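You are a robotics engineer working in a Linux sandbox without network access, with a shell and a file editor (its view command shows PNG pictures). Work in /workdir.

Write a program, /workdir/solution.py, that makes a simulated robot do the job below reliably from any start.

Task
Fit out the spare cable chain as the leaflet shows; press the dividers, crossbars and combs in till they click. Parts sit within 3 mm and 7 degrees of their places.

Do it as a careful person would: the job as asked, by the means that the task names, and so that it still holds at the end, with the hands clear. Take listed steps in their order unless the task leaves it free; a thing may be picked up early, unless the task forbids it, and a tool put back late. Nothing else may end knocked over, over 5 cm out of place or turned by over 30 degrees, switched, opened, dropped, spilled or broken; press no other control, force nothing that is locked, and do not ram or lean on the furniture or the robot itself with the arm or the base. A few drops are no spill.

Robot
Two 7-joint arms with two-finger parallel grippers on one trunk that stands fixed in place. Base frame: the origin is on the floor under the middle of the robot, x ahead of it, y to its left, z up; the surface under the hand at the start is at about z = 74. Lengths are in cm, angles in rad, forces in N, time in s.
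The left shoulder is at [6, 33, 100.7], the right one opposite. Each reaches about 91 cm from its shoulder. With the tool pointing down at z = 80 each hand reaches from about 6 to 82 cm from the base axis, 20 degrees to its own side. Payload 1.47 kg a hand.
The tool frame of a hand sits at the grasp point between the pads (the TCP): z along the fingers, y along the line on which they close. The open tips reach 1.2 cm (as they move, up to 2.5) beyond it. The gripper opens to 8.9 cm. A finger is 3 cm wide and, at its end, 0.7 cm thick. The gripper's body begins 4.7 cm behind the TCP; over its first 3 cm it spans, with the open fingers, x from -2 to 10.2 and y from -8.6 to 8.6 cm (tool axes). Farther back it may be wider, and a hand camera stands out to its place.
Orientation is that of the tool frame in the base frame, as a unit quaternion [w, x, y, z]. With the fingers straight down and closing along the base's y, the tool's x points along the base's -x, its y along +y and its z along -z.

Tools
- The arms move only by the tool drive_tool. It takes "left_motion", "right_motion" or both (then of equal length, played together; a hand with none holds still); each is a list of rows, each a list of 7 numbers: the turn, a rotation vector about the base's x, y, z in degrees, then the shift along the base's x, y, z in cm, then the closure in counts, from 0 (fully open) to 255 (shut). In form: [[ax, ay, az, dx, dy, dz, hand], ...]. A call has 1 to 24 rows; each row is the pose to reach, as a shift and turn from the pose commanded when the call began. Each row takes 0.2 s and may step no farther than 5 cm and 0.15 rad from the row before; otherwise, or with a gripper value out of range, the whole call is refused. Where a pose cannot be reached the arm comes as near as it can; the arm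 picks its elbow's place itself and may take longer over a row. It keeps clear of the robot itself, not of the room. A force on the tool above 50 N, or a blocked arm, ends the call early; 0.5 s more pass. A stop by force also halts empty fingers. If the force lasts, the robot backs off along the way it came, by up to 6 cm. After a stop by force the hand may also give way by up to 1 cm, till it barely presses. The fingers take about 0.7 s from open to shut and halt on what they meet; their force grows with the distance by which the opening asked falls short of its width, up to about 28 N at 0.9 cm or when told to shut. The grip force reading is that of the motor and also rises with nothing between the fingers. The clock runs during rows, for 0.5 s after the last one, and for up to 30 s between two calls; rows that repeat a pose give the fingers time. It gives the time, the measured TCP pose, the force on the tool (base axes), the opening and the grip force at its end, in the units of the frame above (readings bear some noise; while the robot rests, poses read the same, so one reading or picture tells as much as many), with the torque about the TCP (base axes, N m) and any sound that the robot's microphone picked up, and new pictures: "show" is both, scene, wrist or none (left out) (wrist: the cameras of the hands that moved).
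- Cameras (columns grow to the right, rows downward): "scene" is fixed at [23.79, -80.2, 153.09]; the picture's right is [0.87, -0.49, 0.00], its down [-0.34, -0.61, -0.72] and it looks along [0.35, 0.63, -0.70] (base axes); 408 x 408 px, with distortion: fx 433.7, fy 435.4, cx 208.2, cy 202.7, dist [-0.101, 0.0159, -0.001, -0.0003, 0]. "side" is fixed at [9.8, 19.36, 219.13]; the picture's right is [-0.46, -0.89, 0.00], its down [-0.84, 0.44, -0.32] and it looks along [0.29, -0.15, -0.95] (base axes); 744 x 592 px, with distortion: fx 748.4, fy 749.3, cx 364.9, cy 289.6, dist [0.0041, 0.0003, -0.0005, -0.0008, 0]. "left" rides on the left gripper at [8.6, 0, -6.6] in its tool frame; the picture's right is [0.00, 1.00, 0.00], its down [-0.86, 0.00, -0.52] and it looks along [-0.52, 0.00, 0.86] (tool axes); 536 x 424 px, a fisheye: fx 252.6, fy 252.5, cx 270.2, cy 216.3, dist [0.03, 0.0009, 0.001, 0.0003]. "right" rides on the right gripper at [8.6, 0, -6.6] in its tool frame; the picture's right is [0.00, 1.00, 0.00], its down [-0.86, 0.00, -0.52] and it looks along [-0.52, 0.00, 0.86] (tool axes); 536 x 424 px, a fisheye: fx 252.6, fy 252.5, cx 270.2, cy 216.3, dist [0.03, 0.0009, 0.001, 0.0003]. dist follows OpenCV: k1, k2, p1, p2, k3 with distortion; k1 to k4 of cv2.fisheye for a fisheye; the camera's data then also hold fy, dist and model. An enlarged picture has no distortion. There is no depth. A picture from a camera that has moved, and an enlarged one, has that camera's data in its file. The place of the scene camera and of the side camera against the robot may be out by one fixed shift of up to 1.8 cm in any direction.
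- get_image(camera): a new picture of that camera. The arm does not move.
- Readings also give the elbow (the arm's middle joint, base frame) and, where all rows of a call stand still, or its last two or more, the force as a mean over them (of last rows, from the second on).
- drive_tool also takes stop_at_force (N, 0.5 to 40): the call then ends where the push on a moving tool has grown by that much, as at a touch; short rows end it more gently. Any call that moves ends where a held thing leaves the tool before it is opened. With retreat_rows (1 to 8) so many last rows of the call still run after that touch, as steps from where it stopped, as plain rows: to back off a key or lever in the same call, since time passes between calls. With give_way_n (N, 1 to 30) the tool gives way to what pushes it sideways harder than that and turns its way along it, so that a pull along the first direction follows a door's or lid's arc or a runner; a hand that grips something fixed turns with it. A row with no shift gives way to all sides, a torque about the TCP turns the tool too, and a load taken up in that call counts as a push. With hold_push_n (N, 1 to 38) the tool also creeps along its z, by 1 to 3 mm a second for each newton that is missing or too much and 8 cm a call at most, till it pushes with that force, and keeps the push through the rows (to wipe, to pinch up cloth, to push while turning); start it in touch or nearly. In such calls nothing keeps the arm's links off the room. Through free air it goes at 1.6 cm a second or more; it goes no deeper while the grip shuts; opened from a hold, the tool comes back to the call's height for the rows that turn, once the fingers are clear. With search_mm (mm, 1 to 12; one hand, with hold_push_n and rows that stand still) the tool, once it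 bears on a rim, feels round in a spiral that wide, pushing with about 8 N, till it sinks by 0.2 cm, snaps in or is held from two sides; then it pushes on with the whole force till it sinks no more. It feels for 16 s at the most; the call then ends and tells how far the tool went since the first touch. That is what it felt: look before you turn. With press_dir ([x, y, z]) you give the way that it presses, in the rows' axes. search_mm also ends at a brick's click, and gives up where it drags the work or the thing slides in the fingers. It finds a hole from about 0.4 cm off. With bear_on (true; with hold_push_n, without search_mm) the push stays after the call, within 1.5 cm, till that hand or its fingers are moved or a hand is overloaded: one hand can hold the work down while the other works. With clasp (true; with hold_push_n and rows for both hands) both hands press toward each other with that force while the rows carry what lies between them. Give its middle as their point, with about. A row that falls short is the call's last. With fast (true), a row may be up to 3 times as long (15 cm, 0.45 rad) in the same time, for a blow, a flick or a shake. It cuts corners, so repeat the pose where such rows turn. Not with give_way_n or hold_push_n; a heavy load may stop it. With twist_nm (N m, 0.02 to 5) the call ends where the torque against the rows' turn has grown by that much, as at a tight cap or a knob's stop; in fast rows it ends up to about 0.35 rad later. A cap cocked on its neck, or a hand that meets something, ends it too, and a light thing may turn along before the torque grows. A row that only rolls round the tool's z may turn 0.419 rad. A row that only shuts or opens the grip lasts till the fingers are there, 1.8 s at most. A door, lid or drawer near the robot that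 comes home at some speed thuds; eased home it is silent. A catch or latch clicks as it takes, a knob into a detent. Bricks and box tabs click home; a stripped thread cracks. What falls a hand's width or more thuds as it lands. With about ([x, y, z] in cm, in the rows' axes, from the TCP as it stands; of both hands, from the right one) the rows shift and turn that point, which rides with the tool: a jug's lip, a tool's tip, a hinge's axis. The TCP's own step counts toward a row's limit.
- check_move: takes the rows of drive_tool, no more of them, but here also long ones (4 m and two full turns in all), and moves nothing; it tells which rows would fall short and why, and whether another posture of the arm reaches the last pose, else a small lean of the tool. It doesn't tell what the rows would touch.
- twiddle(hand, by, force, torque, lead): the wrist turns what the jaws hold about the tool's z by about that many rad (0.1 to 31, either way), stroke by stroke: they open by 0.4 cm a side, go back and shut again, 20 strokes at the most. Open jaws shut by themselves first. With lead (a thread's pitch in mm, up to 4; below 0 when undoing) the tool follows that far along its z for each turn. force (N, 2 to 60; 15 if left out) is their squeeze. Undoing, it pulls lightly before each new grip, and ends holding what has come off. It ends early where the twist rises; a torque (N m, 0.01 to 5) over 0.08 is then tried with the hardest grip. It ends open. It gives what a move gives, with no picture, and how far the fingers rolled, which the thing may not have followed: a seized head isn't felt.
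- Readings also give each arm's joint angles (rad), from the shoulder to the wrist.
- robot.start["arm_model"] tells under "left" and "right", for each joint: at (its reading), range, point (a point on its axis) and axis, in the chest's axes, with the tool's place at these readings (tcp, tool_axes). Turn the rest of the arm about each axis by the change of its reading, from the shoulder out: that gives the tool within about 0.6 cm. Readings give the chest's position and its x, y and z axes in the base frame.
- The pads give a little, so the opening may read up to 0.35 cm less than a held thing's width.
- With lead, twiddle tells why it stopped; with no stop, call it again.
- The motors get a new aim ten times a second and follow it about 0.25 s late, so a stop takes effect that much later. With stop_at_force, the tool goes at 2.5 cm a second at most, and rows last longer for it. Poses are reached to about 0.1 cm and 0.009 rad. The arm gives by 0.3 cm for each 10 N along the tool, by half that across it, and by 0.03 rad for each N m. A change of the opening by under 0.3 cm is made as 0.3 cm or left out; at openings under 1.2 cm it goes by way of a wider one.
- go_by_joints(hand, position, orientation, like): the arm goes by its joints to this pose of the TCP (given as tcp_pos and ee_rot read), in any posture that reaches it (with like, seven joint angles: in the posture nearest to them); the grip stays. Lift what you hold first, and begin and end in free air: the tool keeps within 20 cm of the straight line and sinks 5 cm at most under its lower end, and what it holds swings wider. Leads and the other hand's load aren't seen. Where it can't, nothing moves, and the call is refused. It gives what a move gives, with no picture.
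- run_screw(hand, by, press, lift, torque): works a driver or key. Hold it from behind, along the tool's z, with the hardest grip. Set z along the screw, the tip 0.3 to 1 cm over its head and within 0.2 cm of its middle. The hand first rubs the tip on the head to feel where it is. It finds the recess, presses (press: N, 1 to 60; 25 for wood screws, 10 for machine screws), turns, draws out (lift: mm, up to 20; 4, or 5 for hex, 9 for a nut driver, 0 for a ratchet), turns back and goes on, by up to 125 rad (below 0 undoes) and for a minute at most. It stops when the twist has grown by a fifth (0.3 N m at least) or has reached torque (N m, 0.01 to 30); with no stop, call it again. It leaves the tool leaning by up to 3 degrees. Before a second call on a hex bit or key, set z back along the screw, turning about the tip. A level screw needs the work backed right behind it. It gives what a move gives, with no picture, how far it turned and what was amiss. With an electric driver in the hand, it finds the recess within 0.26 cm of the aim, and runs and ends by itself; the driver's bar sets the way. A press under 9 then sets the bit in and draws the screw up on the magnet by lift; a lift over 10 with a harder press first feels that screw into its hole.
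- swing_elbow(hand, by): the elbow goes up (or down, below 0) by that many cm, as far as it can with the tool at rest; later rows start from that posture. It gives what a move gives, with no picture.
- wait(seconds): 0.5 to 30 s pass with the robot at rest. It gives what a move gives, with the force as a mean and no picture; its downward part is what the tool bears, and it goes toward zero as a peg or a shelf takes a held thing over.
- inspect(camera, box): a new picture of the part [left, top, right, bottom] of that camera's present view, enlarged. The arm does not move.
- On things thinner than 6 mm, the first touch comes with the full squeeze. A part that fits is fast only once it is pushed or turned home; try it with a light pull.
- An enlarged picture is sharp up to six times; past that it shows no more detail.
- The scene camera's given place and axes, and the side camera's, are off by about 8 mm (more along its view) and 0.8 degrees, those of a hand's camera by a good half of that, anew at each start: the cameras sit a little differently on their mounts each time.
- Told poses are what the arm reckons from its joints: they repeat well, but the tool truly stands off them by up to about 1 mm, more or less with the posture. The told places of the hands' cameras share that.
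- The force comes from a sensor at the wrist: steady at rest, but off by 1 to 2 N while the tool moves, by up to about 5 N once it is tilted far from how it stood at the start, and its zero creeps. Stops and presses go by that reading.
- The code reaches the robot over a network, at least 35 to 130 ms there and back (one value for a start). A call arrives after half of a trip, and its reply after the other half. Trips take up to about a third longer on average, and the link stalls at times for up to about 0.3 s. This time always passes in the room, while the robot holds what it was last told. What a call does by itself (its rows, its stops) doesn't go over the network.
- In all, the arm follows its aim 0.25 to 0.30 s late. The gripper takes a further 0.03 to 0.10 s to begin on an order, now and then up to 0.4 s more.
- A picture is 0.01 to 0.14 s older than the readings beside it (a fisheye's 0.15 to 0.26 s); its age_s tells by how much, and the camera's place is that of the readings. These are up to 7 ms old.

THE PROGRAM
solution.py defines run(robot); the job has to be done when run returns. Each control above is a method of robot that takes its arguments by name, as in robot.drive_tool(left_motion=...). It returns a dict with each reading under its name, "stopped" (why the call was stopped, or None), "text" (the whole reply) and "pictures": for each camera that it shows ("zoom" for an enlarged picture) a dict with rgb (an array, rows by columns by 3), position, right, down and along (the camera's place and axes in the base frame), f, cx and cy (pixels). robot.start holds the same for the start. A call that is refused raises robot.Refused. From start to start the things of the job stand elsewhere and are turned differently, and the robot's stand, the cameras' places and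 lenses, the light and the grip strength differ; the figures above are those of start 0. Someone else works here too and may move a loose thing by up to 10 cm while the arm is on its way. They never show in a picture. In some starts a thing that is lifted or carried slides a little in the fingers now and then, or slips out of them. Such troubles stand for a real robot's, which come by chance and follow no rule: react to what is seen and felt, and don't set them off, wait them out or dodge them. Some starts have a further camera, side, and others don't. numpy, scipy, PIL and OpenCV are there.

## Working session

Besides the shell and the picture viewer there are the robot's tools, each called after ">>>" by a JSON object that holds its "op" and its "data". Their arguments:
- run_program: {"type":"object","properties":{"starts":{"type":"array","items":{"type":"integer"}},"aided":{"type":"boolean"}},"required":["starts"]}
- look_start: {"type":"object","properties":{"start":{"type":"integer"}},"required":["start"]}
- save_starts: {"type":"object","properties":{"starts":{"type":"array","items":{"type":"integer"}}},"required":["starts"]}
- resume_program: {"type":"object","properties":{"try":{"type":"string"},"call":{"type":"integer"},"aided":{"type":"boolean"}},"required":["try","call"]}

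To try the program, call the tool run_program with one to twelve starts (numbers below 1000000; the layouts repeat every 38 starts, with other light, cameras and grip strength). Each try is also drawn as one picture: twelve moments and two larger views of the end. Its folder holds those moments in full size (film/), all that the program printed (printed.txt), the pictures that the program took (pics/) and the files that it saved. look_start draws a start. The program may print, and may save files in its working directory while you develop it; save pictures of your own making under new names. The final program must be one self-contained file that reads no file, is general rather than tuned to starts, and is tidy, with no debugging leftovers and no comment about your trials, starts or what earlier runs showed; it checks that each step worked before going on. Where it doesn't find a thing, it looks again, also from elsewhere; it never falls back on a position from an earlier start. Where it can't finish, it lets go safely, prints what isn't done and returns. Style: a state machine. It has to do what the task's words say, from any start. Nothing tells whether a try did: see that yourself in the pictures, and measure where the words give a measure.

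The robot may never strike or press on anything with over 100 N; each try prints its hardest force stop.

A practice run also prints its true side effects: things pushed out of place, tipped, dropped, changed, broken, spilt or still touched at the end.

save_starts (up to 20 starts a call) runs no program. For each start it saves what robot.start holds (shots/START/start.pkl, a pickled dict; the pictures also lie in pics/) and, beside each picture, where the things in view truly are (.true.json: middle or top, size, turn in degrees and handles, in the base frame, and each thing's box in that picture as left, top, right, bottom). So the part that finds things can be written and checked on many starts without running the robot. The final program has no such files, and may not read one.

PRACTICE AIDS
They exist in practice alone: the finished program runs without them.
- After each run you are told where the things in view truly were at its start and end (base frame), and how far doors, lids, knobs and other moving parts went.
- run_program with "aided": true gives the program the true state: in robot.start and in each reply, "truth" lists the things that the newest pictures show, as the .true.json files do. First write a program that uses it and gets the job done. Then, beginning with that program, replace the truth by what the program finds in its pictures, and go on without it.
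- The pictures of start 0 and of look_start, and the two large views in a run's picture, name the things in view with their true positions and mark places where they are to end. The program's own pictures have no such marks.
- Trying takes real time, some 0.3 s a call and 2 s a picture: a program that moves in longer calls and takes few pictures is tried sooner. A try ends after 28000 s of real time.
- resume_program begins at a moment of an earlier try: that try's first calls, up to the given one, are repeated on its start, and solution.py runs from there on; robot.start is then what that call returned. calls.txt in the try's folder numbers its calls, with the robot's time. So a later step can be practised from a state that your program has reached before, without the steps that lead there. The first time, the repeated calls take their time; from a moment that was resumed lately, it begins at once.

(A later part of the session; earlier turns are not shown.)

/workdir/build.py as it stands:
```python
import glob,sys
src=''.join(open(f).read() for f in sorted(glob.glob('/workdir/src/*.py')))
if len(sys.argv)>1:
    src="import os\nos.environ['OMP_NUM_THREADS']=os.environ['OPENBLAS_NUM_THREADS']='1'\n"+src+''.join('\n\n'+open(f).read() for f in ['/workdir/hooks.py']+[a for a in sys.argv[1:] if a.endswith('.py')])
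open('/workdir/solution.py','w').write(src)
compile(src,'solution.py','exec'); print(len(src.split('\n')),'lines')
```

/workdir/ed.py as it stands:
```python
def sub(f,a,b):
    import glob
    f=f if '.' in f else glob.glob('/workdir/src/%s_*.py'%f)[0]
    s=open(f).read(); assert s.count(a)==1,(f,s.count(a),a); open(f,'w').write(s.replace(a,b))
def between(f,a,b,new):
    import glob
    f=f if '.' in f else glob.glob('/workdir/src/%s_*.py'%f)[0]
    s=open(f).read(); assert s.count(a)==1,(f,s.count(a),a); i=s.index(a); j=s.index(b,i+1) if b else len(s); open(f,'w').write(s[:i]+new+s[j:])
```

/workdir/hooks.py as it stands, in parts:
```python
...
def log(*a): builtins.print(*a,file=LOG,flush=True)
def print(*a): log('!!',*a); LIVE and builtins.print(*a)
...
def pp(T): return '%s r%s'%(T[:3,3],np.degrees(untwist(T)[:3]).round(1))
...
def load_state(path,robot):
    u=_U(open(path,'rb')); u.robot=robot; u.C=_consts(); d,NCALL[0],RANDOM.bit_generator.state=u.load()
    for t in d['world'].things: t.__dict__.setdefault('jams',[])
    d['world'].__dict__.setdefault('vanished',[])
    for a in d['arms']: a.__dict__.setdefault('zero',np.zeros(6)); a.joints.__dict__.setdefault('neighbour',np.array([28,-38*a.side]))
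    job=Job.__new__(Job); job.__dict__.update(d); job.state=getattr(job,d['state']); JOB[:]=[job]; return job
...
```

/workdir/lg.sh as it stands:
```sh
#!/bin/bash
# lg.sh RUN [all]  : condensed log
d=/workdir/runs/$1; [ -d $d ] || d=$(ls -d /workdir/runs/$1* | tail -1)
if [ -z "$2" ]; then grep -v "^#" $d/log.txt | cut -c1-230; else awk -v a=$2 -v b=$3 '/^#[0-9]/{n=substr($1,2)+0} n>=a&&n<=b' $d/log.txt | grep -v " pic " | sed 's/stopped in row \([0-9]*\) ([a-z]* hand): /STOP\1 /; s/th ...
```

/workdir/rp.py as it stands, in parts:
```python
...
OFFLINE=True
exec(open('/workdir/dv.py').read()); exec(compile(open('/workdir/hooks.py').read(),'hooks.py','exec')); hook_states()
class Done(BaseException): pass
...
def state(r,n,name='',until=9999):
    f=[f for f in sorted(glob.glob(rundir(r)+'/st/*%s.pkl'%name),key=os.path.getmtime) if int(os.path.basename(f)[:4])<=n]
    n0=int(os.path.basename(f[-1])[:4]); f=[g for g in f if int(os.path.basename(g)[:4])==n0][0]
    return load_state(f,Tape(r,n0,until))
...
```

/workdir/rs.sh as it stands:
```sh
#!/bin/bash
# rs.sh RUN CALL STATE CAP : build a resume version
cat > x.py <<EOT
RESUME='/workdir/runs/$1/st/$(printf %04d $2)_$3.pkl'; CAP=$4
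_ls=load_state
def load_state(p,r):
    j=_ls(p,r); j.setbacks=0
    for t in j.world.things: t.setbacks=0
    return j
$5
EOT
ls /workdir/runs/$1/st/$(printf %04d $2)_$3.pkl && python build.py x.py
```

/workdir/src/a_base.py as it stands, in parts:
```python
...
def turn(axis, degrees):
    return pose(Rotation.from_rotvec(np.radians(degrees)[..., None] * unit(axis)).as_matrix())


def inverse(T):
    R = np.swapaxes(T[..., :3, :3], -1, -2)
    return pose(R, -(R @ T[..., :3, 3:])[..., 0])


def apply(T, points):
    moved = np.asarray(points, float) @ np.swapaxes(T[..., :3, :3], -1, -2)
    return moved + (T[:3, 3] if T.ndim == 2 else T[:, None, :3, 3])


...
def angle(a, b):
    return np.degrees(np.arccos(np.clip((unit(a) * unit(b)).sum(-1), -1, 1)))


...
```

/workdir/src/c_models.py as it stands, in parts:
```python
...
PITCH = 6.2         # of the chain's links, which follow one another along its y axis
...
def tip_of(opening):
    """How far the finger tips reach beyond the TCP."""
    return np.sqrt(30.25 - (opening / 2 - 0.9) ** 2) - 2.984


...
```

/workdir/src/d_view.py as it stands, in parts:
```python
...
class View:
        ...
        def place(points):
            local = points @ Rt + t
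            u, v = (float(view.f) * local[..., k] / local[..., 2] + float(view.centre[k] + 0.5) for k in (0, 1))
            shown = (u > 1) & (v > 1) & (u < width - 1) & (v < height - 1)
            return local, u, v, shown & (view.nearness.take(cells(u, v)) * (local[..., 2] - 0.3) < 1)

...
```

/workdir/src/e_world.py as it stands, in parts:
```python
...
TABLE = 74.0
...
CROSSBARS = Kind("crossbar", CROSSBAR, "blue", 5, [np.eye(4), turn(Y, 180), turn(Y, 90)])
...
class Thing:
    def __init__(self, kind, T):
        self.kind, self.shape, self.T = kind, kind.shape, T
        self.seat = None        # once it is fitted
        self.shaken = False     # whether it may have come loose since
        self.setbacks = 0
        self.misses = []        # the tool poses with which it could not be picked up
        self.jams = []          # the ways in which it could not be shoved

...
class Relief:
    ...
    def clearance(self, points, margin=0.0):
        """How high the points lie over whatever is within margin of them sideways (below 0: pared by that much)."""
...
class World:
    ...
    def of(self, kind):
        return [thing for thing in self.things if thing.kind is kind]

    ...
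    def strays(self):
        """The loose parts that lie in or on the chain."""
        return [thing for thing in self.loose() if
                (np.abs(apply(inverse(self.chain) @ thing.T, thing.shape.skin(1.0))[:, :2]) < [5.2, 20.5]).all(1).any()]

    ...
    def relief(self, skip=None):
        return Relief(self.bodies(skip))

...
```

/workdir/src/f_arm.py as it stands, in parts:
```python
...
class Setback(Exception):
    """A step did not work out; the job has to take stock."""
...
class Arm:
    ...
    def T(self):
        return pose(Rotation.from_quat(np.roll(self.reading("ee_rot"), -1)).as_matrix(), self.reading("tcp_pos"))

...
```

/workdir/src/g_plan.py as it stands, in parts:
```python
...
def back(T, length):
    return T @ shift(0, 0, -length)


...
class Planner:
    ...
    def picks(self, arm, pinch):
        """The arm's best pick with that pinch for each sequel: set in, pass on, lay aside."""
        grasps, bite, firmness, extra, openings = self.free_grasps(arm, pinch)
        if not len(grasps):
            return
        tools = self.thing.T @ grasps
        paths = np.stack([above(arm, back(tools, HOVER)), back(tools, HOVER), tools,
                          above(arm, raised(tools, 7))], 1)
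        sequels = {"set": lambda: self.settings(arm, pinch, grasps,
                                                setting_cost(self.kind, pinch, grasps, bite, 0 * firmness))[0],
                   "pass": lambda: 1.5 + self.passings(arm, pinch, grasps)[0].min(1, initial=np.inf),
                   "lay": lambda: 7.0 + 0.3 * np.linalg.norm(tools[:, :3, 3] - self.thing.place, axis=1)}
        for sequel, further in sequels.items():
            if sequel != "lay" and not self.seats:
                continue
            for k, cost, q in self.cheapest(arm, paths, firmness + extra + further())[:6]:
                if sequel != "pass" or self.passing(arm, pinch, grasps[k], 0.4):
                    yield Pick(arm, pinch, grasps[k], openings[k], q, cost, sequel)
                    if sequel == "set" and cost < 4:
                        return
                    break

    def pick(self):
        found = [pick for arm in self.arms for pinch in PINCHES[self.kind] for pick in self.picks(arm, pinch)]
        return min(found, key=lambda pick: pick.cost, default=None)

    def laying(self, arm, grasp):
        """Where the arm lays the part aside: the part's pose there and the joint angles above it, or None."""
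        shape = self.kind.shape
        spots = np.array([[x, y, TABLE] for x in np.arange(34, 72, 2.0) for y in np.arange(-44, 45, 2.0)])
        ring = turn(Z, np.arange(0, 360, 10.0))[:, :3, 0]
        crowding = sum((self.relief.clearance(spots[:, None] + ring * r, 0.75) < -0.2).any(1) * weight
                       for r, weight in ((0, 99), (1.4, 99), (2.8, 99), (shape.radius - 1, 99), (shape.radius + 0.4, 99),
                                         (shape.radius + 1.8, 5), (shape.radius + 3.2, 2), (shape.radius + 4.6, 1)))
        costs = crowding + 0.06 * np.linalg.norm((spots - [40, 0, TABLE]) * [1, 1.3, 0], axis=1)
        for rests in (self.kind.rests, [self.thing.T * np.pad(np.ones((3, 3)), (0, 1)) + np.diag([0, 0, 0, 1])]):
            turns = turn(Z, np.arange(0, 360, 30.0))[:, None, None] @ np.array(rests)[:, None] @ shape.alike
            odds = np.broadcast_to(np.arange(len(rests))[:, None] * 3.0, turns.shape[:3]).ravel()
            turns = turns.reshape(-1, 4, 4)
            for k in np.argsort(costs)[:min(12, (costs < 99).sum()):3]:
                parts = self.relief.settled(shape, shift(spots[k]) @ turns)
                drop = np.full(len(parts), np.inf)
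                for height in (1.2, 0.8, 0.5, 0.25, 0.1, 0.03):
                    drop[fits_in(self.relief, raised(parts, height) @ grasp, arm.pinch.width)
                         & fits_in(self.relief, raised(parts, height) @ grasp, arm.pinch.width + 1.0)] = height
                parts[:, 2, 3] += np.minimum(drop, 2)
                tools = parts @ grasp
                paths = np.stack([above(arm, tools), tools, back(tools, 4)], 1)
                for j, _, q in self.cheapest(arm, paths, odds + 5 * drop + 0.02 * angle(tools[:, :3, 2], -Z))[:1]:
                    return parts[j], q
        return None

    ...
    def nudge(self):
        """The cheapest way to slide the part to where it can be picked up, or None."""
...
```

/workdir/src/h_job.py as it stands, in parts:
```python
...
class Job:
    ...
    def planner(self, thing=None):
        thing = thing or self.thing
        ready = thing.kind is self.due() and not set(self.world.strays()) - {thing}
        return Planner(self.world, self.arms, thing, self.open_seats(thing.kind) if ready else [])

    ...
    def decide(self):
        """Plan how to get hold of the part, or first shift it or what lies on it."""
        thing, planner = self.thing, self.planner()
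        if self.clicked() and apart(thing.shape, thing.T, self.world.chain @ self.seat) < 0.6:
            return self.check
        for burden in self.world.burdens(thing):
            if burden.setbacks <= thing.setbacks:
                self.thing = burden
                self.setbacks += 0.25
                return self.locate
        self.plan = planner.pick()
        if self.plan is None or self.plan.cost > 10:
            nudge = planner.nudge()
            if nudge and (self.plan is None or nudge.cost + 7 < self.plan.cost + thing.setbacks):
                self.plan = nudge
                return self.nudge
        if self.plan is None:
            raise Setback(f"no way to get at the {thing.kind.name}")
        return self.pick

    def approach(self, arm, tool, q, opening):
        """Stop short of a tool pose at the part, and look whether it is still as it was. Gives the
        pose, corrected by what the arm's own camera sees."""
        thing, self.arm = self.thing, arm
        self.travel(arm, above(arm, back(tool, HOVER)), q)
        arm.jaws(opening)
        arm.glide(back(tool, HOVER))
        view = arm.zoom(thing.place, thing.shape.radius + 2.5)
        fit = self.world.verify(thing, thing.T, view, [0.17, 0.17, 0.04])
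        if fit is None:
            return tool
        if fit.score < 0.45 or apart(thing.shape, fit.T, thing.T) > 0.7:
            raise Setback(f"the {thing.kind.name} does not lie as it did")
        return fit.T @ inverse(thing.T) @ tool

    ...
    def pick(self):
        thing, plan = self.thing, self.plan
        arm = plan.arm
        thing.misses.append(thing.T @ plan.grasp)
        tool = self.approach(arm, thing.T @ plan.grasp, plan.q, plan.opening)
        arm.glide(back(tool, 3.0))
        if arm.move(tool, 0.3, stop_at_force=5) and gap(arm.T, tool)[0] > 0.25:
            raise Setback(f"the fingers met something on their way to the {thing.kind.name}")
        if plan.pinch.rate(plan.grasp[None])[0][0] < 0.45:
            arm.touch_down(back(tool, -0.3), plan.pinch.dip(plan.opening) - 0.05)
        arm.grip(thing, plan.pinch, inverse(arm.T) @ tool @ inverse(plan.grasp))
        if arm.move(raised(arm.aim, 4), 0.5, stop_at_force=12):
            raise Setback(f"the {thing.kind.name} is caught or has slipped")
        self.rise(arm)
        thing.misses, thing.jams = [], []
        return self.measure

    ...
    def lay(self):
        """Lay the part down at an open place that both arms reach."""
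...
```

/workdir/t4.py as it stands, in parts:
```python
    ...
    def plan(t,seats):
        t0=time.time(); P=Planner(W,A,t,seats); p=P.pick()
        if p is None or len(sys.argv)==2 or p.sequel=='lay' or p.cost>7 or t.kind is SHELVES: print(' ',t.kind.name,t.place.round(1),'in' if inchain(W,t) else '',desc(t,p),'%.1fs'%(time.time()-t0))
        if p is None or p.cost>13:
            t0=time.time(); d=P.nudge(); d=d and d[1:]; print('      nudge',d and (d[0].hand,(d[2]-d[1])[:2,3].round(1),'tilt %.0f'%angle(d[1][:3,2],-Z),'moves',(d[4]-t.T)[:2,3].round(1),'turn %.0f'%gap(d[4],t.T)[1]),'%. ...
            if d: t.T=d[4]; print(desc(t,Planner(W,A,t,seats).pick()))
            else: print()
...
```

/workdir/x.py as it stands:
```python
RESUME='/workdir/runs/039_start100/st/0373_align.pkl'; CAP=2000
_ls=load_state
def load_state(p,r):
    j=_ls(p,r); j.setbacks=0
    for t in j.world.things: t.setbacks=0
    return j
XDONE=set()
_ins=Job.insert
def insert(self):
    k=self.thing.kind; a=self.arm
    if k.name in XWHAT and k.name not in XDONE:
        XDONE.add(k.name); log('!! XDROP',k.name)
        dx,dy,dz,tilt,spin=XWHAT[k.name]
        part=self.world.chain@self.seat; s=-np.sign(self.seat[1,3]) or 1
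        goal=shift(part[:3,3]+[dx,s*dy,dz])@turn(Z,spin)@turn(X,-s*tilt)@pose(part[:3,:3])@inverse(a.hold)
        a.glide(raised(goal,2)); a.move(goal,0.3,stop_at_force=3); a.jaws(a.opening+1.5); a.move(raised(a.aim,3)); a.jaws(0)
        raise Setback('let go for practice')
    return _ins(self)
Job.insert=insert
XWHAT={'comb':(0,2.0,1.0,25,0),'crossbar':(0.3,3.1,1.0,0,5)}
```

```bash
cd /workdir && cat > t26.py <<'E'
exec(open('rp.py').read())
for a in sys.argv[1:]:
    r,n=a.split(':'); job=state(r,int(n),'decide'); t=job.thing; t.misses=[]; t.jams=[]; t.setbacks=0
    log(r,n,t.kind.name,apply(inverse(job.world.chain),t.place),'tilt',angle(t.T[:3,2],Z))
    c=min((u for u in job.world.of(CROSSBARS)),key=lambda u:np.linalg.norm(u.place-t.place)); job.world.things.remove(c)
    P=job.planner(); P.pick(); P.nudge()
E
python t26.py 43_100:824 43_100:887 39_111:1077; sed -n '/^class World/,$p' src/e_world.py
```

```text
43_100 824 comb [-0.08 15.11  1.41] tilt 71.94015421721967
    pick None (0.7s)
    nudge ('cost 4.3', 'left', 'shove', array([ 0.8, -2.9]), 'tilt 1', 'moves', array([ 0.3, -2.6]), 'turn 1') (2.2s)
43_100 887 comb [ 0.13 14.55  1.55] tilt 67.0669670141359
    pick None (0.0s)
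    nudge ('cost 3.6', 'left', 'shove', array([-0.5, -1.9]), 'tilt 8', 'moves', array([ 0.2, -1.1]), 'turn 2') (2.5s)
39_111 1077 comb [  0.23 -16.25   1.5 ] tilt 105.96100489430748
    pick None (0.0s)
    nudge ('cost 2.6', 'right', 'shove', array([ 0., -2.]), 'tilt 0', 'moves', array([ 0.1, -1.5]), 'turn 5') (3.1s)
class World:
    def __init__(self):
        self.chain = self.anchor = None     # the chain's pose: as the latest close view shows it, and as surveyed
        self.things = []
        self.vanished = []                  # the parts that a close look did not find again

    def of(self, kind):
        return [thing for thing in self.things if thing.kind is kind]

    def loose(self):
        return [thing for thing in self.things if thing.kind in PARTS and thing.seat is None]

    def missing(self):
        return self.chain is None or any(len(self.of(kind)) < kind.count for kind in PARTS + FIXTURES)

    def strays(self):
        """The loose parts that lie in or on the chain."""
        return [thing for thing in self.loose() if
                (np.abs(apply(inverse(self.chain) @ thing.T, thing.shape.skin(1.0))[:, :2]) < [5.2, 20.5]).all(1).any()]

    def burdens(self, thing):
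        """The loose parts that lie on top of this one."""
        own = Relief([(thing.shape, thing.T)], TABLE - 9)
        return [other for other in self.loose() if other is not thing and other.place[2] > thing.place[2]
                and (own.clearance(apply(other.T, other.shape.skin(0.4))) < 8).mean() > 0.04]

    def crowding(self, thing):
        """How high, on average, the things round a part stand over the table."""
        points = apply(thing.T, thing.shape.skin(1.0))
        return (points[:, 2] - self.relief(thing).clearance(points, 2.4)).mean() - TABLE

    def bodies(self, skip=None, near=None, within=0.0):
        found = [(thing.shape, thing.T) for thing in self.things if thing is not skip]
        if self.chain is not None:
            found += [(CHAIN_FLOOR, self.chain), (CHAIN_WALLS, self.chain)]
        return [(shape, T) for shape, T in found
                if near is None or np.linalg.norm(T[:3, 3] - near) < shape.radius + within]

    def relief(self, skip=None):
        return Relief(self.bodies(skip))

    def best_views(self, views, shape, T, scale, count, skip=None, slack=1.5):
        """Cuts of the views that show most of the shape at T."""
        points = apply(T, shape.skin(shape.radius / 3))
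        blockers = self.bodies(skip, T[:3, 3], shape.radius + 12)
        rated = []
        for view in sorted(views, key=lambda v: -v.holds(v.project(points)).mean())[:count + 3]:
            cut = view.cut(T[:3, 3], shape.radius + slack, scale, blockers)
            if cut:
                share = cut.shows(points, 0.5).mean()
                rated.append((share, share * view.scale(T[:3, 3]) ** 0.5 * unit(view.eye - T[:3, 3])[2], cut))
        return [cut for share, _, cut in sorted(rated, key=lambda r: -r[1]) if share > 0.2][:count]

    def update(self, views):
        """Check what is known against views of (part of) the table, and look for what is missing."""
        if self.chain is None and not self.find_chain(views):
            return
        self.things = [thing for thing in self.things if thing.seat is not None or self.confirm(thing, views)]
        for kind in FIXTURES:
            if not self.of(kind):
                self.find_fixture(kind, views)
        for least, level, kind in itertools.product((0.7, 0.5), LEVELS, PARTS):
            while len(self.of(kind)) < kind.count and self.find_parts(kind, views, level, least):
                pass

    def confirm(self, thing, views):
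        """Whether the thing may still be where it was."""
        shape = thing.shape
        cuts = self.best_views(views, shape, thing.T, 14, 2, thing)
        points = apply(thing.T, shape.skin(shape.radius / 3))
        if not cuts or cuts[0].shows(points, 0.5).mean() < 0.6:
            return True
        spread = [0.1] * 3 + [0.3] * 3 if thing.kind.rests else PLANAR
        fit = fit_edges(shape, thing.T, cuts, (0.4, 0.25, 0.15, 0.1), belief(thing.T, spread), 0.1)
        if fit.score > 0.5 and apart(shape, fit.T, thing.T) > 0.4:
            thing.T = fit.T
        return fit.score > 0.5

    def verify(self, thing, T, view, spread):
        """The fit of a thing in one close view, within about the spread (base axes) of T; None if
        the view shows too little of it."""
        cut = view.cut(T[:3, 3], thing.shape.radius + 1.5, 40, self.bodies(thing, T[:3, 3], 15))
        if not cut or cut.shows(apply(T, thing.shape.skin(thing.shape.radius / 5)), 0.5).mean() < 0.3:
            return None
        T = best_shift(thing.shape, T, [cut], spread, 0.06)
        fit = fit_edges(thing.shape, T, [cut], (0.15, 0.12, 0.08, 0.06, 0.05), belief(T, [0.03] * 3 + list(spread)))
        fit.score = 0.8 * fit.score + 0.2 * colour_merit(thing.shape, fit.T, cut, cut.tint(thing.kind.colour))
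        return fit

    def relocate(self, thing, views):
        """Refine a loose part's pose, and what stands near it, on close views; if it has been moved, look
        for it on the patches of its colour round about. Tells whether it is there."""
        shape, kind = thing.shape, thing.kind
        if (np.abs(apply(inverse(self.chain), thing.place)[:2]) < [11, 25]).all():
            self.refit_chain(views, thing.place, None)
        ground, best = Ground(self, thing), Fit(thing.T, 0.0, 0)

        def refine(guess):
            nonlocal best
            cuts = self.best_views(views, shape, guess, 30, 2, thing)
            if cuts and all(apart(shape, guess, other.T) > 1 for other in self.of(kind) if other is not thing):
                fit = ground.fit(kind, guess, cuts, [cut.tint(kind.colour) for cut in cuts])
                best = fit if fit.score > best.score else best

        def seek(patch):
            fresh = self.fit_patch(kind, patch, views, ground, thing)
            if fresh:
                refine(fresh.T)

        refine(thing.T)
        seek(apply(thing.T, shape.skin(0.5)))
        if best.score < 0.65 or apart(shape, best.T, thing.T) > 0.5:
            for level in LEVELS:
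                for patch in self.unexplained(kind, views, level, thing) if level == LEVELS[0] or best.score < 0.65 else ():
                    if np.linalg.norm(patch.mean(0) - thing.place) < 13 and best.score < 0.85:
                        seek(patch)
            seek(apply(best.T, shape.skin(0.5)))
        if best.score > 0.5:
            thing.T = face_up(shape, best.T, self.best_views(views, shape, best.T, 30, 2, thing))
            thing.score = best.score
        return best.score > 0.5

    def refit_chain(self, views, place, skip):
        """Refine the chain's pose on what close views show of it round a place."""
        blockers = [body for body in self.bodies(skip, place, 20) if body[0] is not CHAIN_FLOOR]
        cuts = list(filter(None, (view.cut(place, 10, 30, blockers) for view in views)))
        start = best_shift(CHAIN_FLOOR, self.anchor, cuts, [0.25, 0.25, 0.08], 0.07)
        fit = fit_edges(CHAIN_FLOOR, start, cuts, (0.12, 0.1, 0.08, 0.06, 0.05),
                        belief(self.anchor, [0.002, 0.002, 0.004, 0.2, 0.2, 0.05]), 0.03 * (len(cuts) > 1))
        good = fit.score > 0.35 and fit.count > 60
        if good:
            self.chain = fit.T
            for thing in self.things:
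                if thing.seat is not None:
                    thing.T = self.chain @ thing.seat
        return good

    def find_chain(self, views):
        fits = []
        for patch in patches([view.reduced(0.4) for view in views], "black", TABLE + 2.5, 150):
            guess, area = rectangle(patch, (11.6, 40.7))
            if area > 0.6 * len(patch) * PATCH_CELL ** 2 and guess[0, 3] > AREA[0, 0] + 15:
                guess = shift(0, 0, TABLE) @ guess
                cuts = self.best_views(views, CHAIN_FLOOR, guess, 12, 6)
                for start in guess @ pose(pos=[[-1, 0, 0], [0, 0, 0], [1, 0, 0]]):
                    walled = [cut.reduced(1, [(CHAIN_WALLS, start)]) for cut in cuts]
                    fits.append(fit_edges(CHAIN_FLOOR, start, walled, (1.2, 0.8, 0.5, 0.3, 0.15, 0.1),
                                          belief(start, PLANAR), 0.05))
        fit = max(fits, key=lambda f: f.score, default=None)
        if fit and fit.score > 0.35:
            self.chain = self.anchor = pose(fit.T[:3, :3], [*fit.T[:2, 3], TABLE])
        return self.chain is not None

    def find_fixture(self, kind, views):
        shape, guesses = kind.shape, []
        if kind.colour:
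            sides = np.ptp(shape.corners, axis=0)[:2]
            small = [view.reduced(0.4, self.bodies()) for view in views]
            for patch in patches(small, kind.colour, TABLE + 1.3, 0.5 * sides.prod()):
                T, area = rectangle(patch, sides)
                if area > 0.55 * sides.prod():
                    guesses += list(shift(0, 0, TABLE) @ T @ shape.alike)
        else:
            spots = [[x, y, TABLE] for x in np.arange(80, 102, 1.5) for y in np.arange(-30, 35, 2.0)]
            grid = (pose(pos=spots)[:, None] @ turn(Z, np.arange(-21, 22, 3.0))).reshape(-1, 4, 4)
            cuts = self.best_views(views, shape, shift(np.mean(spots, 0)), 3, 6, slack=15)
            guesses = search(shape, grid, cuts, PLANAR, None, 60, 3, 4.0) if cuts else []
        fits = [fit_edges(shape, T, self.best_views(views, shape, T, 10, 4), (0.8, 0.5, 0.3, 0.15, 0.1),
                          belief(T, PLANAR), 0.3) for T in guesses]
        fit = max(fits, key=lambda f: f.score, default=None)
        if fit and fit.score > (0.3 if kind.colour else 0.45):
            self.things.append(Thing(kind, fit.T))
            self.things[-1].score = fit.score

    def unexplained(self, kind, views, level, skip=None):
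        """The patches of a part's colour, at that level, that none of the known parts accounts for."""
        level += kind is SHELVES
        small = [view.reduced(0.5, [body for body in self.bodies() if body[0] in (LEAFLET, CHAIN_WALLS)]) for view in views]
        taken = Relief([(thing.shape, thing.T) for thing in self.of(kind) if thing is not skip], TABLE - 1)
        smallest = 0.1 * kind.shape.radius ** 2
        rest = [patch[taken.clearance(patch, 0.9) > level + 0.5]
                for patch in patches(small, kind.colour, TABLE + level, smallest)[:kind.count + 8]]
        return [patch for patch in rest if len(patch) * PATCH_CELL ** 2 > smallest]

    def find_parts(self, kind, views, level, least):
        """Fit the part to the unexplained patches of its colour, and keep the fits that score at least
        that much, or more where one has vanished before. Tells whether there were any."""
        ground, known = Ground(self), len(self.things)
        fits = [self.fit_patch(kind, patch, views, ground) for patch in self.unexplained(kind, views, level)]
        for fit in sorted(filter(None, fits), key=lambda f: -f.score):
            free = all(apart(kind.shape, fit.T, other.T) > 1.5 for other in self.of(kind))
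            doubt = sum(0.1 for other in self.vanished if other.kind is kind and gap(other.T, fit.T)[0] < 3)
            if DEBUG: print("   cand", kind.name, level, fit.T[:3, 3].round(1), "%.2f" % fit.score, fit.terms)
            if fit.score > min(least + doubt, 0.7) and free and len(self.of(kind)) < kind.count:
                self.things.append(Thing(kind, fit.T))
                self.things[-1].score = fit.score
        return len(self.things) > known

    def fit_patch(self, kind, patch, views, ground, skip=None):
        """The likeliest pose of a part on a patch: lying flat if that fits well, else leaning."""
        shape, middle = kind.shape, patch.mean(0)
        doubt = 0.15 + 0.5 * max(0.0, shape.radius - np.linalg.norm(patch - middle, axis=1).max())
        cuts = self.best_views(views, shape, shift(middle), 14, 3, skip, np.ptp(patch, axis=0).max() / 4 + doubt)
        if not cuts:
            return None
        tints = [cut.tint(kind.colour) for cut in cuts]
        rounds = [(np.repeat(turn(Z, np.arange(0, 360, 6.0)) @ rest, 30, 0), ground.fixed, 60) for rest in kind.rests]
        rounds.append((pose(Rotation.random(8000, RANDOM).as_matrix()), ground.whole, 200))
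        best = None
        for turns, relief, keep in rounds:
            spots = middle + (patch[RANDOM.choice(len(patch), len(turns))] - middle) * RANDOM.random((len(turns), 1))
            guesses = relief.settled(shape, pose(pos=RANDOM.normal(spots, doubt)) @ turns)
            for guess in search(shape, guesses, cuts[:2], [0.3] * 3 + [0.5] * 3, tints[:2], keep, 3, 1.5):
                fit = ground.fit(kind, guess, cuts, tints)
                best = fit if best is None or fit.score > best.score else best
            if best.score > 0.8:
                break
        return best


class Ground:
    """What a loose part may rest on: the fixtures, or these and the other parts."""

    def __init__(self, world, skip=None):
        loose = [thing.shape for thing in world.things if thing.kind in PARTS]
        self.fixed = Relief([body for body in world.bodies() if body[0] not in loose])
        self.whole = world.relief(skip)

    def unrest(self, shape, T):
        """By how much (cm) the shape at T sinks into the fixtures, or lacks support round its centre of mass."""
        points = apply(T, shape.skin(shape.radius / 8))
        ways = turn(Z, np.arange(0, 360, 30.0))[:, :3, 0]
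        beyond = (points - apply(T, shape.middle)) @ ways.T > -0.1
        lacking = np.where(beyond, self.whole.clearance(points, 0.15)[:, None], 9).min(0).max()
        return max(lacking - 0.15, -np.percentile(self.fixed.clearance(points), 4) - 0.15, 0)

    def fit(self, kind, guess, cuts, tints):
        """Refine a loose part's pose, both free and laid flat, and rate how well it fits and rests."""
        shape = kind.shape
        reaches = np.geomspace(0.35, 1.8 / max(cut.scale(guess[:3, 3]) for cut in cuts), 5)
        points = apply(guess, shape.skin(shape.radius / 3))
        level_ground = np.ptp(points[:, 2] - self.whole.clearance(points, 0.3)) < 0.1
        priors = [(belief(guess, [0.15] * 3 + [0.3] * 3), 0.15 if level_ground else 0.03)]
        for rank, rest in enumerate(kind.rests):
            ups = (rest @ shape.alike)[:, 2, :3] @ guess[:3, :3].T
            up = ups[ups[:, 2].argmax()]
            if angle(up, Z) < 35:
                level = turn(np.cross(up, Z), angle(up, Z))[:3, :3]
                flat = self.fixed.settled(shape, pose(level @ guess[:3, :3], guess[:3, 3])[None])[0]
                priors.append((belief(flat, [0.005, 0.005, 0.2, 0.5, 0.5, 0.05]), 0.05 * (rank > 0)))

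        def rated(prior, odds):
            fit = fit_edges(shape, prior[0], cuts, reaches, prior, 0.05)
            colour = np.mean([colour_merit(shape, fit.T, cut, tint) for cut, tint in zip(cuts, tints)])
            fit.terms = np.round([fit.score, colour, self.unrest(shape, fit.T), odds], 2)
            fit.score = 0.7 * fit.score + 0.3 * colour - 0.25 * min(self.unrest(shape, fit.T), 1) - odds
            return fit

        fits = [rated(*prior) for prior in priors]
        if not level_ground and fits[0].score > 0.45 and self.unrest(shape, fits[0].T) < 0.3:
            T = fits[0].T
            for _ in range(2):
                resting = self.fixed.rested(shape, T)
                if apart(shape, resting, T) > 0.7:
                    break
                fits.append(rated(belief(resting, [0.01, 0.01, 0.2, 0.5, 0.5, 0.02]), 0))
                T = fits[-1].T
            fits[0].score -= 0.06 * any(apart(shape, fits[0].T, fit.T) < 0.5 for fit in fits[1:])
        best = max(fits, key=lambda f: f.score)
        heights = np.append(self.fixed.clearance(apply(best.T, shape.skin(shape.radius / 8)), -0.15), 0)
        best.T = shift(0, 0, max(-np.percentile(heights[heights > -0.5], 4) - 0.04, 0)) @ best.T
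        return best


DEBUG = False
```

```bash
cd /workdir && python - <<'E'
exec(open('ed.py').read())
sub('e','''        self.shaken = False     # whether it may have come loose since
''','''        self.shaken = False     # whether it may have come loose since
        self.clipped = False    # whether it has to be pulled out of its clips
''')
sub('e','''    def crowding(self, thing):''','''    def cover(self, thing):
        """The fitted crossbar that is most in the way of a part in the chain, or None."""
        bars = [bar for bar in self.of(CROSSBARS) if bar.seat is not None and thing in self.strays()
                and abs(apply(inverse(bar.T), thing.place)[0]) < 0.8 * PITCH and bar.place[2] > thing.place[2]]
        return min(bars, key=lambda bar: np.linalg.norm(bar.place - thing.place), default=None)

    def crowding(self, thing):''')
sub('h','''        """Plan how to get hold of the part, or first shift it or what lies on it."""''','''        """Plan how to get hold of the part, or first shift it or take off what lies over it."""''')
between('h','''        self.plan = planner.pick()
        if self.plan is None or self.plan.cost > 10:''','''    def approach(''','''        pick = planner.pick()
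        cost = pick.cost if pick else np.inf
        nudge = planner.nudge() if cost > 10 else None
        cover = self.world.cover(thing)
        if cover and (min(cost, nudge.cost if nudge else cost) > 20 or self.setbacks > 6):
            cover.seat, cover.clipped, self.thing = None, True, cover
            return self.locate
        if nudge and nudge.cost + 7 < cost + thing.setbacks:
            self.plan = nudge
            return self.nudge
        if pick is None:
            raise Setback(f"no way to get at the {thing.kind.name}")
        self.plan = pick
        return self.pick

''')
sub('h','''0.5, stop_at_force=12):''','''0.5, stop_at_force=35 if thing.clipped else 12):''')
sub('h','''        thing.misses, thing.jams = [], []
''','''        thing.misses, thing.jams, thing.clipped = [], [], False
''')
sub('hooks.py',"t.__dict__.setdefault('jams',[])","t.__dict__.setdefault('jams',[]); t.__dict__.setdefault('clipped',False)")
E
ls runs/043_start100/st | awk -F_ '$1>780 && $1<830' | tr '\n' ' '; head -3 runs/043_start100/calls.txt; ./rs.sh 043_start100 815 locate 2000
```

```text
0796_measure.pkl 0798_carry.pkl 0799_align.pkl 0808_insert.pkl 0813_recover.pkl 0817_locate.pkl 0824_decide.pkl 0824_nudge.pkl 1 3.7 s go_by_joints
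2 7.0 s go_by_joints
3 8.5 s drive_toolls: cannot access '/workdir/runs/043_start100/st/0815_locate.pkl': No such file or directory
```

```bash
cd /workdir && python - <<'E'
exec(open('ed.py').read())
sub('h','''        if cover and (min(cost, nudge.cost if nudge else cost) > 20 or self.setbacks > 6):''','''        if cover and cost > 10 and min(cost, nudge.cost if nudge else cost) + 2 * self.setbacks > 22:''')
E
./rs.sh 043_start100 817 locate 2000
```

```text
/workdir/runs/043_start100/st/0817_locate.pkl
2624 lines
```

>>> {"op": "resume_program", "data": {"try": "043_start100", "call": 817}}

```text
start 100: the program ran to its end; ended at 1284 s after 137 calls; force stops 0; side effects: none; picture: runs/044_start100/film.png
truly, at the start (base frame, cm): chain shelf middle [61.1, -24.4, 76.1], turned -102.0 degrees; chain shelf middle [59.7, -30.8, 76.1], turned -102.0 degrees; chain divider middle [60.6, -3.0, 75.6], turned -162.0 degrees; chain divider middle [48.2, -0.5, 74.4], turned -121.0 degrees; chain divider middle [58.2, -6.7, 75.3], turned 179.0 degrees; chain divider middle [70.3, -15.3, 74.4], turned -150.0 degrees; chain crossbar middle [85.7, 42.8, 74.7], turned 17.0 degrees; chain crossbar middle [34.6, 38.5, 74.7], turned -36.0 degrees; chain crossbar middle [48.7, 36.0, 74.7], turned -81.0 degrees; chain crossbar middle [73.2, 32.4, 74.7], turned 25.0 degrees; chain crossbar middle [76.5, 47.4, 74.7], turned -2.0 degrees; tie comb middle [40.6, 12.8, 74.6], turned -140.0 degrees; tie comb middle [87.8, -25.7, 74.6], turned 154.0 degrees; divider holder middle [53.8, -26.2, 74.9], turned -102.0 degrees
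truly, at the end (base frame, cm): chain shelf middle [61.6, 3.8, 77.4], turned 90.0 degrees; chain shelf middle [61.6, 16.2, 77.4], turned 90.0 degrees; chain divider middle [59.7, 16.2, 76.8], turned 90.0 degrees; chain divider middle [59.7, 3.8, 76.8], turned 90.0 degrees; chain divider middle [63.3, 16.2, 76.8], turned 90.0 degrees; chain divider middle [63.3, 3.8, 76.8], turned 90.0 degrees; chain crossbar middle [61.5, 22.4, 79.2], turned -90.0 degrees; chain crossbar middle [61.5, -2.4, 79.1], turned -90.0 degrees; chain crossbar middle [61.5, 3.8, 79.2], turned -90.0 degrees; chain crossbar middle [61.5, 16.2, 79.1], turned 90.0 degrees; chain crossbar middle [61.5, 10.0, 79.2], turned -90.0 degrees; tie comb middle [40.6, 12.8, 74.6], turned -140.0 degrees; tie comb middle [61.5, 25.1, 75.4], turned 90.0 degrees; divider holder middle [53.8, -26.2, 74.9], turned -102.0 degrees
lay: no place to lay the crossbar down
lay: no place to lay the crossbar down
lay: no place to lay the crossbar down
lay: no place to lay the crossbar down
lay: no place to lay the crossbar down
lay: no place to lay the crossbar down
lay: no place to lay the crossbar down
lay: no place to lay the crossbar down
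lay: no place to lay the crossbar down
lay: no place to lay the crossbar down
lay: no place to lay the crossbar down
lay: no place to lay the crossbar down
lay: no place to lay the crossbar down
lay: no place to lay the crossbar down
lay: no place to lay the crossbar down
lay: no place to lay the crossbar down
lay: no place to lay the crossbar down
lay: no place to lay the crossbar down
lay: no place to lay the crossbar down
lay: no place to lay the crossbar down
Not done: 1 x crossbar
Not done: 2 x comb
```

```bash
cd /workdir && ./lg.sh 044_start100 0 9999 | cut -c1-200 | head -62 | tail -42; cat > t27.py <<'E'
exec(open('rp.py').read())
f=sorted(glob.glob('runs/044_start100/st/*lay.pkl'))[0]; n=int(os.path.basename(f)[:4])
job=state('44_100',n,'lay'); P=job.planner(); arm=job.arm
shape=P.kind.shape
spots = np.array([[x, y, TABLE] for x in np.arange(34, 72, 2.0) for y in np.arange(-44, 45, 2.0)])
ring = turn(Z, np.arange(0, 360, 10.0))[:, :3, 0]
crowding = sum((P.relief.clearance(spots[:, None] + ring * r, 0.75) < -0.2).any(1) * weight
                       for r, weight in ((0, 99), (1.4, 99), (2.8, 99), (shape.radius - 1, 99), (shape.radius + 0.4, 99),
                                         (shape.radius + 1.8, 5), (shape.radius + 3.2, 2), (shape.radius + 4.6, 1)))
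costs = crowding + 0.06 * np.linalg.norm((spots - [40, 0, TABLE]) * [1, 1.3, 0], axis=1)
k=np.argsort(costs)[:12]; print(arm.hand,pp(arm.hold),arm.pinch.width); print(spots[k],costs[k])
E
python t27.py
```

```text
#834 1126 drive l 1  [61.58, 22.38, 88.59] F [-0.8, 0.3, 0.6] w 3.46 0.0 
    verify 0.88 n190 d[-0.02 -0.01  0.01] r[-0.  -0.3  0. ]  (0.1s)
#837 1128 drive l 2  [61.59, 22.4, 82.64] F [-1.1, 0.3, 1.0] w 3.46 0.1 
#838 1131 drive l 11 {sf: 5} [61.57, 22.38, 79.55] F [-0.8, 0.3, 0.4] w 3.46 0.0 
#839 1133 drive l 2  [61.57, 22.42, 79.61] F [-1.3, 1.3, 0.7] w 2.17 27.5 
#840 1135 drive l 9 {sf: 35} [61.58, 22.41, 83.61] F [-0.8, 0.4, -0.2] w 2.17 27.7  heard: pop
#841 1136 drive l 2  [61.53, 22.41, 88.99] F [-0.8, 0.4, -0.4] w 2.17 28.1 
== measure crossbar call 841 cpu 7 setbacks 0
    see 0.84 n152 d[-0.    0.02 -0.01] r[ 0. -0.  0.] hold [-0.03 -0.    0.46]  (0.1s)
== lay crossbar call 843 cpu 7 setbacks 0
!! lay: no place to lay the crossbar down
== recover crossbar call 843 cpu 7 setbacks 1
#844 1139 drive l 2  [61.56, 22.39, 89.0] F [-0.8, 0.3, -0.1] w 2.17 27.7 
== measure crossbar call 844 cpu 7 setbacks 1
    see 0.85 n151 d[-0.    0.02 -0.01] r[ 0.  -0.   0.1] hold [-0.03 -0.    0.46]  (0.1s)
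== lay crossbar call 846 cpu 8 setbacks 1
!! lay: no place to lay the crossbar down
== recover crossbar call 846 cpu 8 setbacks 2
#847 1141 drive l 2  [61.56, 22.39, 89.01] F [-0.9, 0.3, -0.1] w 2.17 27.7 
== measure crossbar call 847 cpu 8 setbacks 2
    see 0.84 n152 d[-0.    0.02 -0.01] r[ 0.  -0.   0.1] hold [-0.03 -0.    0.46]  (0.1s)
== lay crossbar call 849 cpu 8 setbacks 2
!! lay: no place to lay the crossbar down
== recover crossbar call 849 cpu 8 setbacks 3
#850 1144 drive l 2  [61.56, 22.39, 89.01] F [-0.7, 0.3, -0.2] w 2.17 27.6 
== lay crossbar call 850 cpu 8 setbacks 3
!! lay: no place to lay the crossbar down
== recover crossbar call 850 cpu 8 setbacks 4
#851 1145 drive l 2  [61.56, 22.39, 89.0] F [-0.7, 0.3, -0.2] w 2.17 28.3 
== lay crossbar call 851 cpu 8 setbacks 4
!! lay: no place to lay the crossbar down
== recover crossbar call 851 cpu 8 setbacks 5
#852 1146 drive l 2  [61.56, 22.39, 89.01] F [-0.8, 0.3, -0.2] w 2.17 28.0 
== put_down crossbar call 852 cpu 8 setbacks 5
#853 1152 drive l 24 {sf: 4} [61.59, 22.43, 79.71] F [-1.2, 0.6, 1.0] w 2.17 27.4 STOP24 force
#854 1153 drive l 2  [61.59, 22.43, 79.7] F [-0.9, 0.3, 0.4] w 3.25 0.0 
#855 1154 drive l 2  [61.57, 22.4, 83.66] F [-0.8, 0.4, 0.2] w 3.25 0.0 
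== locate crossbar call 855 cpu 8 setbacks 5
#856 1155 drive l 2  [61.51, 22.42, 88.93] F [-0.8, 0.5, -0.1] w 3.25 0.1 
#857 1157 go_by l 0  [54.5, 26.98, 97.19] F [-1.0, 0.3, 0.1] w 3.25 0.0 
#858 1159 drive l 1  [54.5, 26.99, 97.19] F [-0.9, 0.4, 0.1] w 3.25 0.1 
#861 1162 drive l 3  [54.48, 17.95, 97.16] F [-0.6, 0.3, 0.1] w 3.25 0.1 
!! left [-0.03 -0.    0.46] r[-127.1 -127.2    0.4] 2.2
!! [[38. -2. 74.]
 [36. -2. 74.]
 [40. -4. 74.]
 [38. -4. 74.]
 [42. -4. 74.]
 [34.  0. 74.]
 [34. -2. 74.]
 [36. -4. 74.]
 [40. -6. 74.]
 [34. -4. 74.]
 [38. -6. 74.]
 [42. -6. 74.]] [0.2  0.29 0.31 0.33 0.33 0.36 0.39 0.39 0.47 0.48 0.48 0.48]
```

```bash
cd /workdir && python - <<'E'
exec(open('ed.py').read())
sub('g','''for height in (1.2, 0.8, 0.5, 0.25, 0.1, 0.03):''','''for height in (2.5, 1.8, 1.2, 0.8, 0.5, 0.25, 0.1, 0.03):''')
sub('g','''np.minimum(drop, 2)''','''np.minimum(drop, 3)''')
sub('g','''        sequels = {"set"''','''        underreach = np.maximum(apply(self.thing.T, self.kind.shape.corners)[:, 2].min()
                                - back(tools, -tip_of(pinch.width))[:, 2, 3], 0)
        sequels = {"set"''')
sub('g','''"lay": lambda: 7.0 + 0.3 * np.linalg.norm(tools[:, :3, 3] - self.thing.place, axis=1)}''','''"lay": lambda: 7.0 + 3 * underreach + 0.3 * np.linalg.norm(tools[:, :3, 3] - self.thing.place, axis=1)}''')
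E
./rs.sh 043_start100 817 locate 2000
```

```text
/workdir/runs/043_start100/st/0817_locate.pkl
2626 lines
```

>>> {"op": "resume_program", "data": {"try": "043_start100", "call": 817}}

```text
start 100: the program ran to its end; ended at 1980 s after 623 calls; force stops 0; side effects: none; picture: runs/045_start100/film.png
truly, at the start (base frame, cm): chain shelf middle [61.1, -24.4, 76.1], turned -102.0 degrees; chain shelf middle [59.7, -30.8, 76.1], turned -102.0 degrees; chain divider middle [60.6, -3.0, 75.6], turned -162.0 degrees; chain divider middle [48.2, -0.5, 74.4], turned -121.0 degrees; chain divider middle [58.2, -6.7, 75.3], turned 179.0 degrees; chain divider middle [70.3, -15.3, 74.4], turned -150.0 degrees; chain crossbar middle [85.7, 42.8, 74.7], turned 17.0 degrees; chain crossbar middle [34.6, 38.5, 74.7], turned -36.0 degrees; chain crossbar middle [48.7, 36.0, 74.7], turned -81.0 degrees; chain crossbar middle [73.2, 32.4, 74.7], turned 25.0 degrees; chain crossbar middle [76.5, 47.4, 74.7], turned -2.0 degrees; tie comb middle [40.6, 12.8, 74.6], turned -140.0 degrees; tie comb middle [87.8, -25.7, 74.6], turned 154.0 degrees; divider holder middle [53.8, -26.2, 74.9], turned -102.0 degrees
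truly, at the end (base frame, cm): chain shelf middle [61.6, 3.8, 77.4], turned 90.0 degrees; chain shelf middle [61.6, 16.2, 77.4], turned 90.0 degrees; chain divider middle [59.7, 16.2, 76.8], turned 90.0 degrees; chain divider middle [59.7, 3.8, 76.8], turned 90.0 degrees; chain divider middle [63.3, 16.2, 76.8], turned 90.0 degrees; chain crossbar middle [61.5, 22.4, 79.1], turned -90.0 degrees; chain crossbar middle [61.5, -2.4, 79.1], turned -90.0 degrees; chain crossbar middle [61.5, 3.8, 79.2], turned -90.0 degrees; chain crossbar middle [61.5, 16.2, 79.1], turned 90.0 degrees; chain crossbar middle [61.5, 10.0, 79.2], turned -90.0 degrees; tie comb middle [61.5, -8.7, 76.5], turned -90.0 degrees; tie comb middle [61.5, 28.7, 76.5], turned -90.0 degrees; divider holder middle [53.8, -26.2, 74.9], turned -102.0 degrees
```

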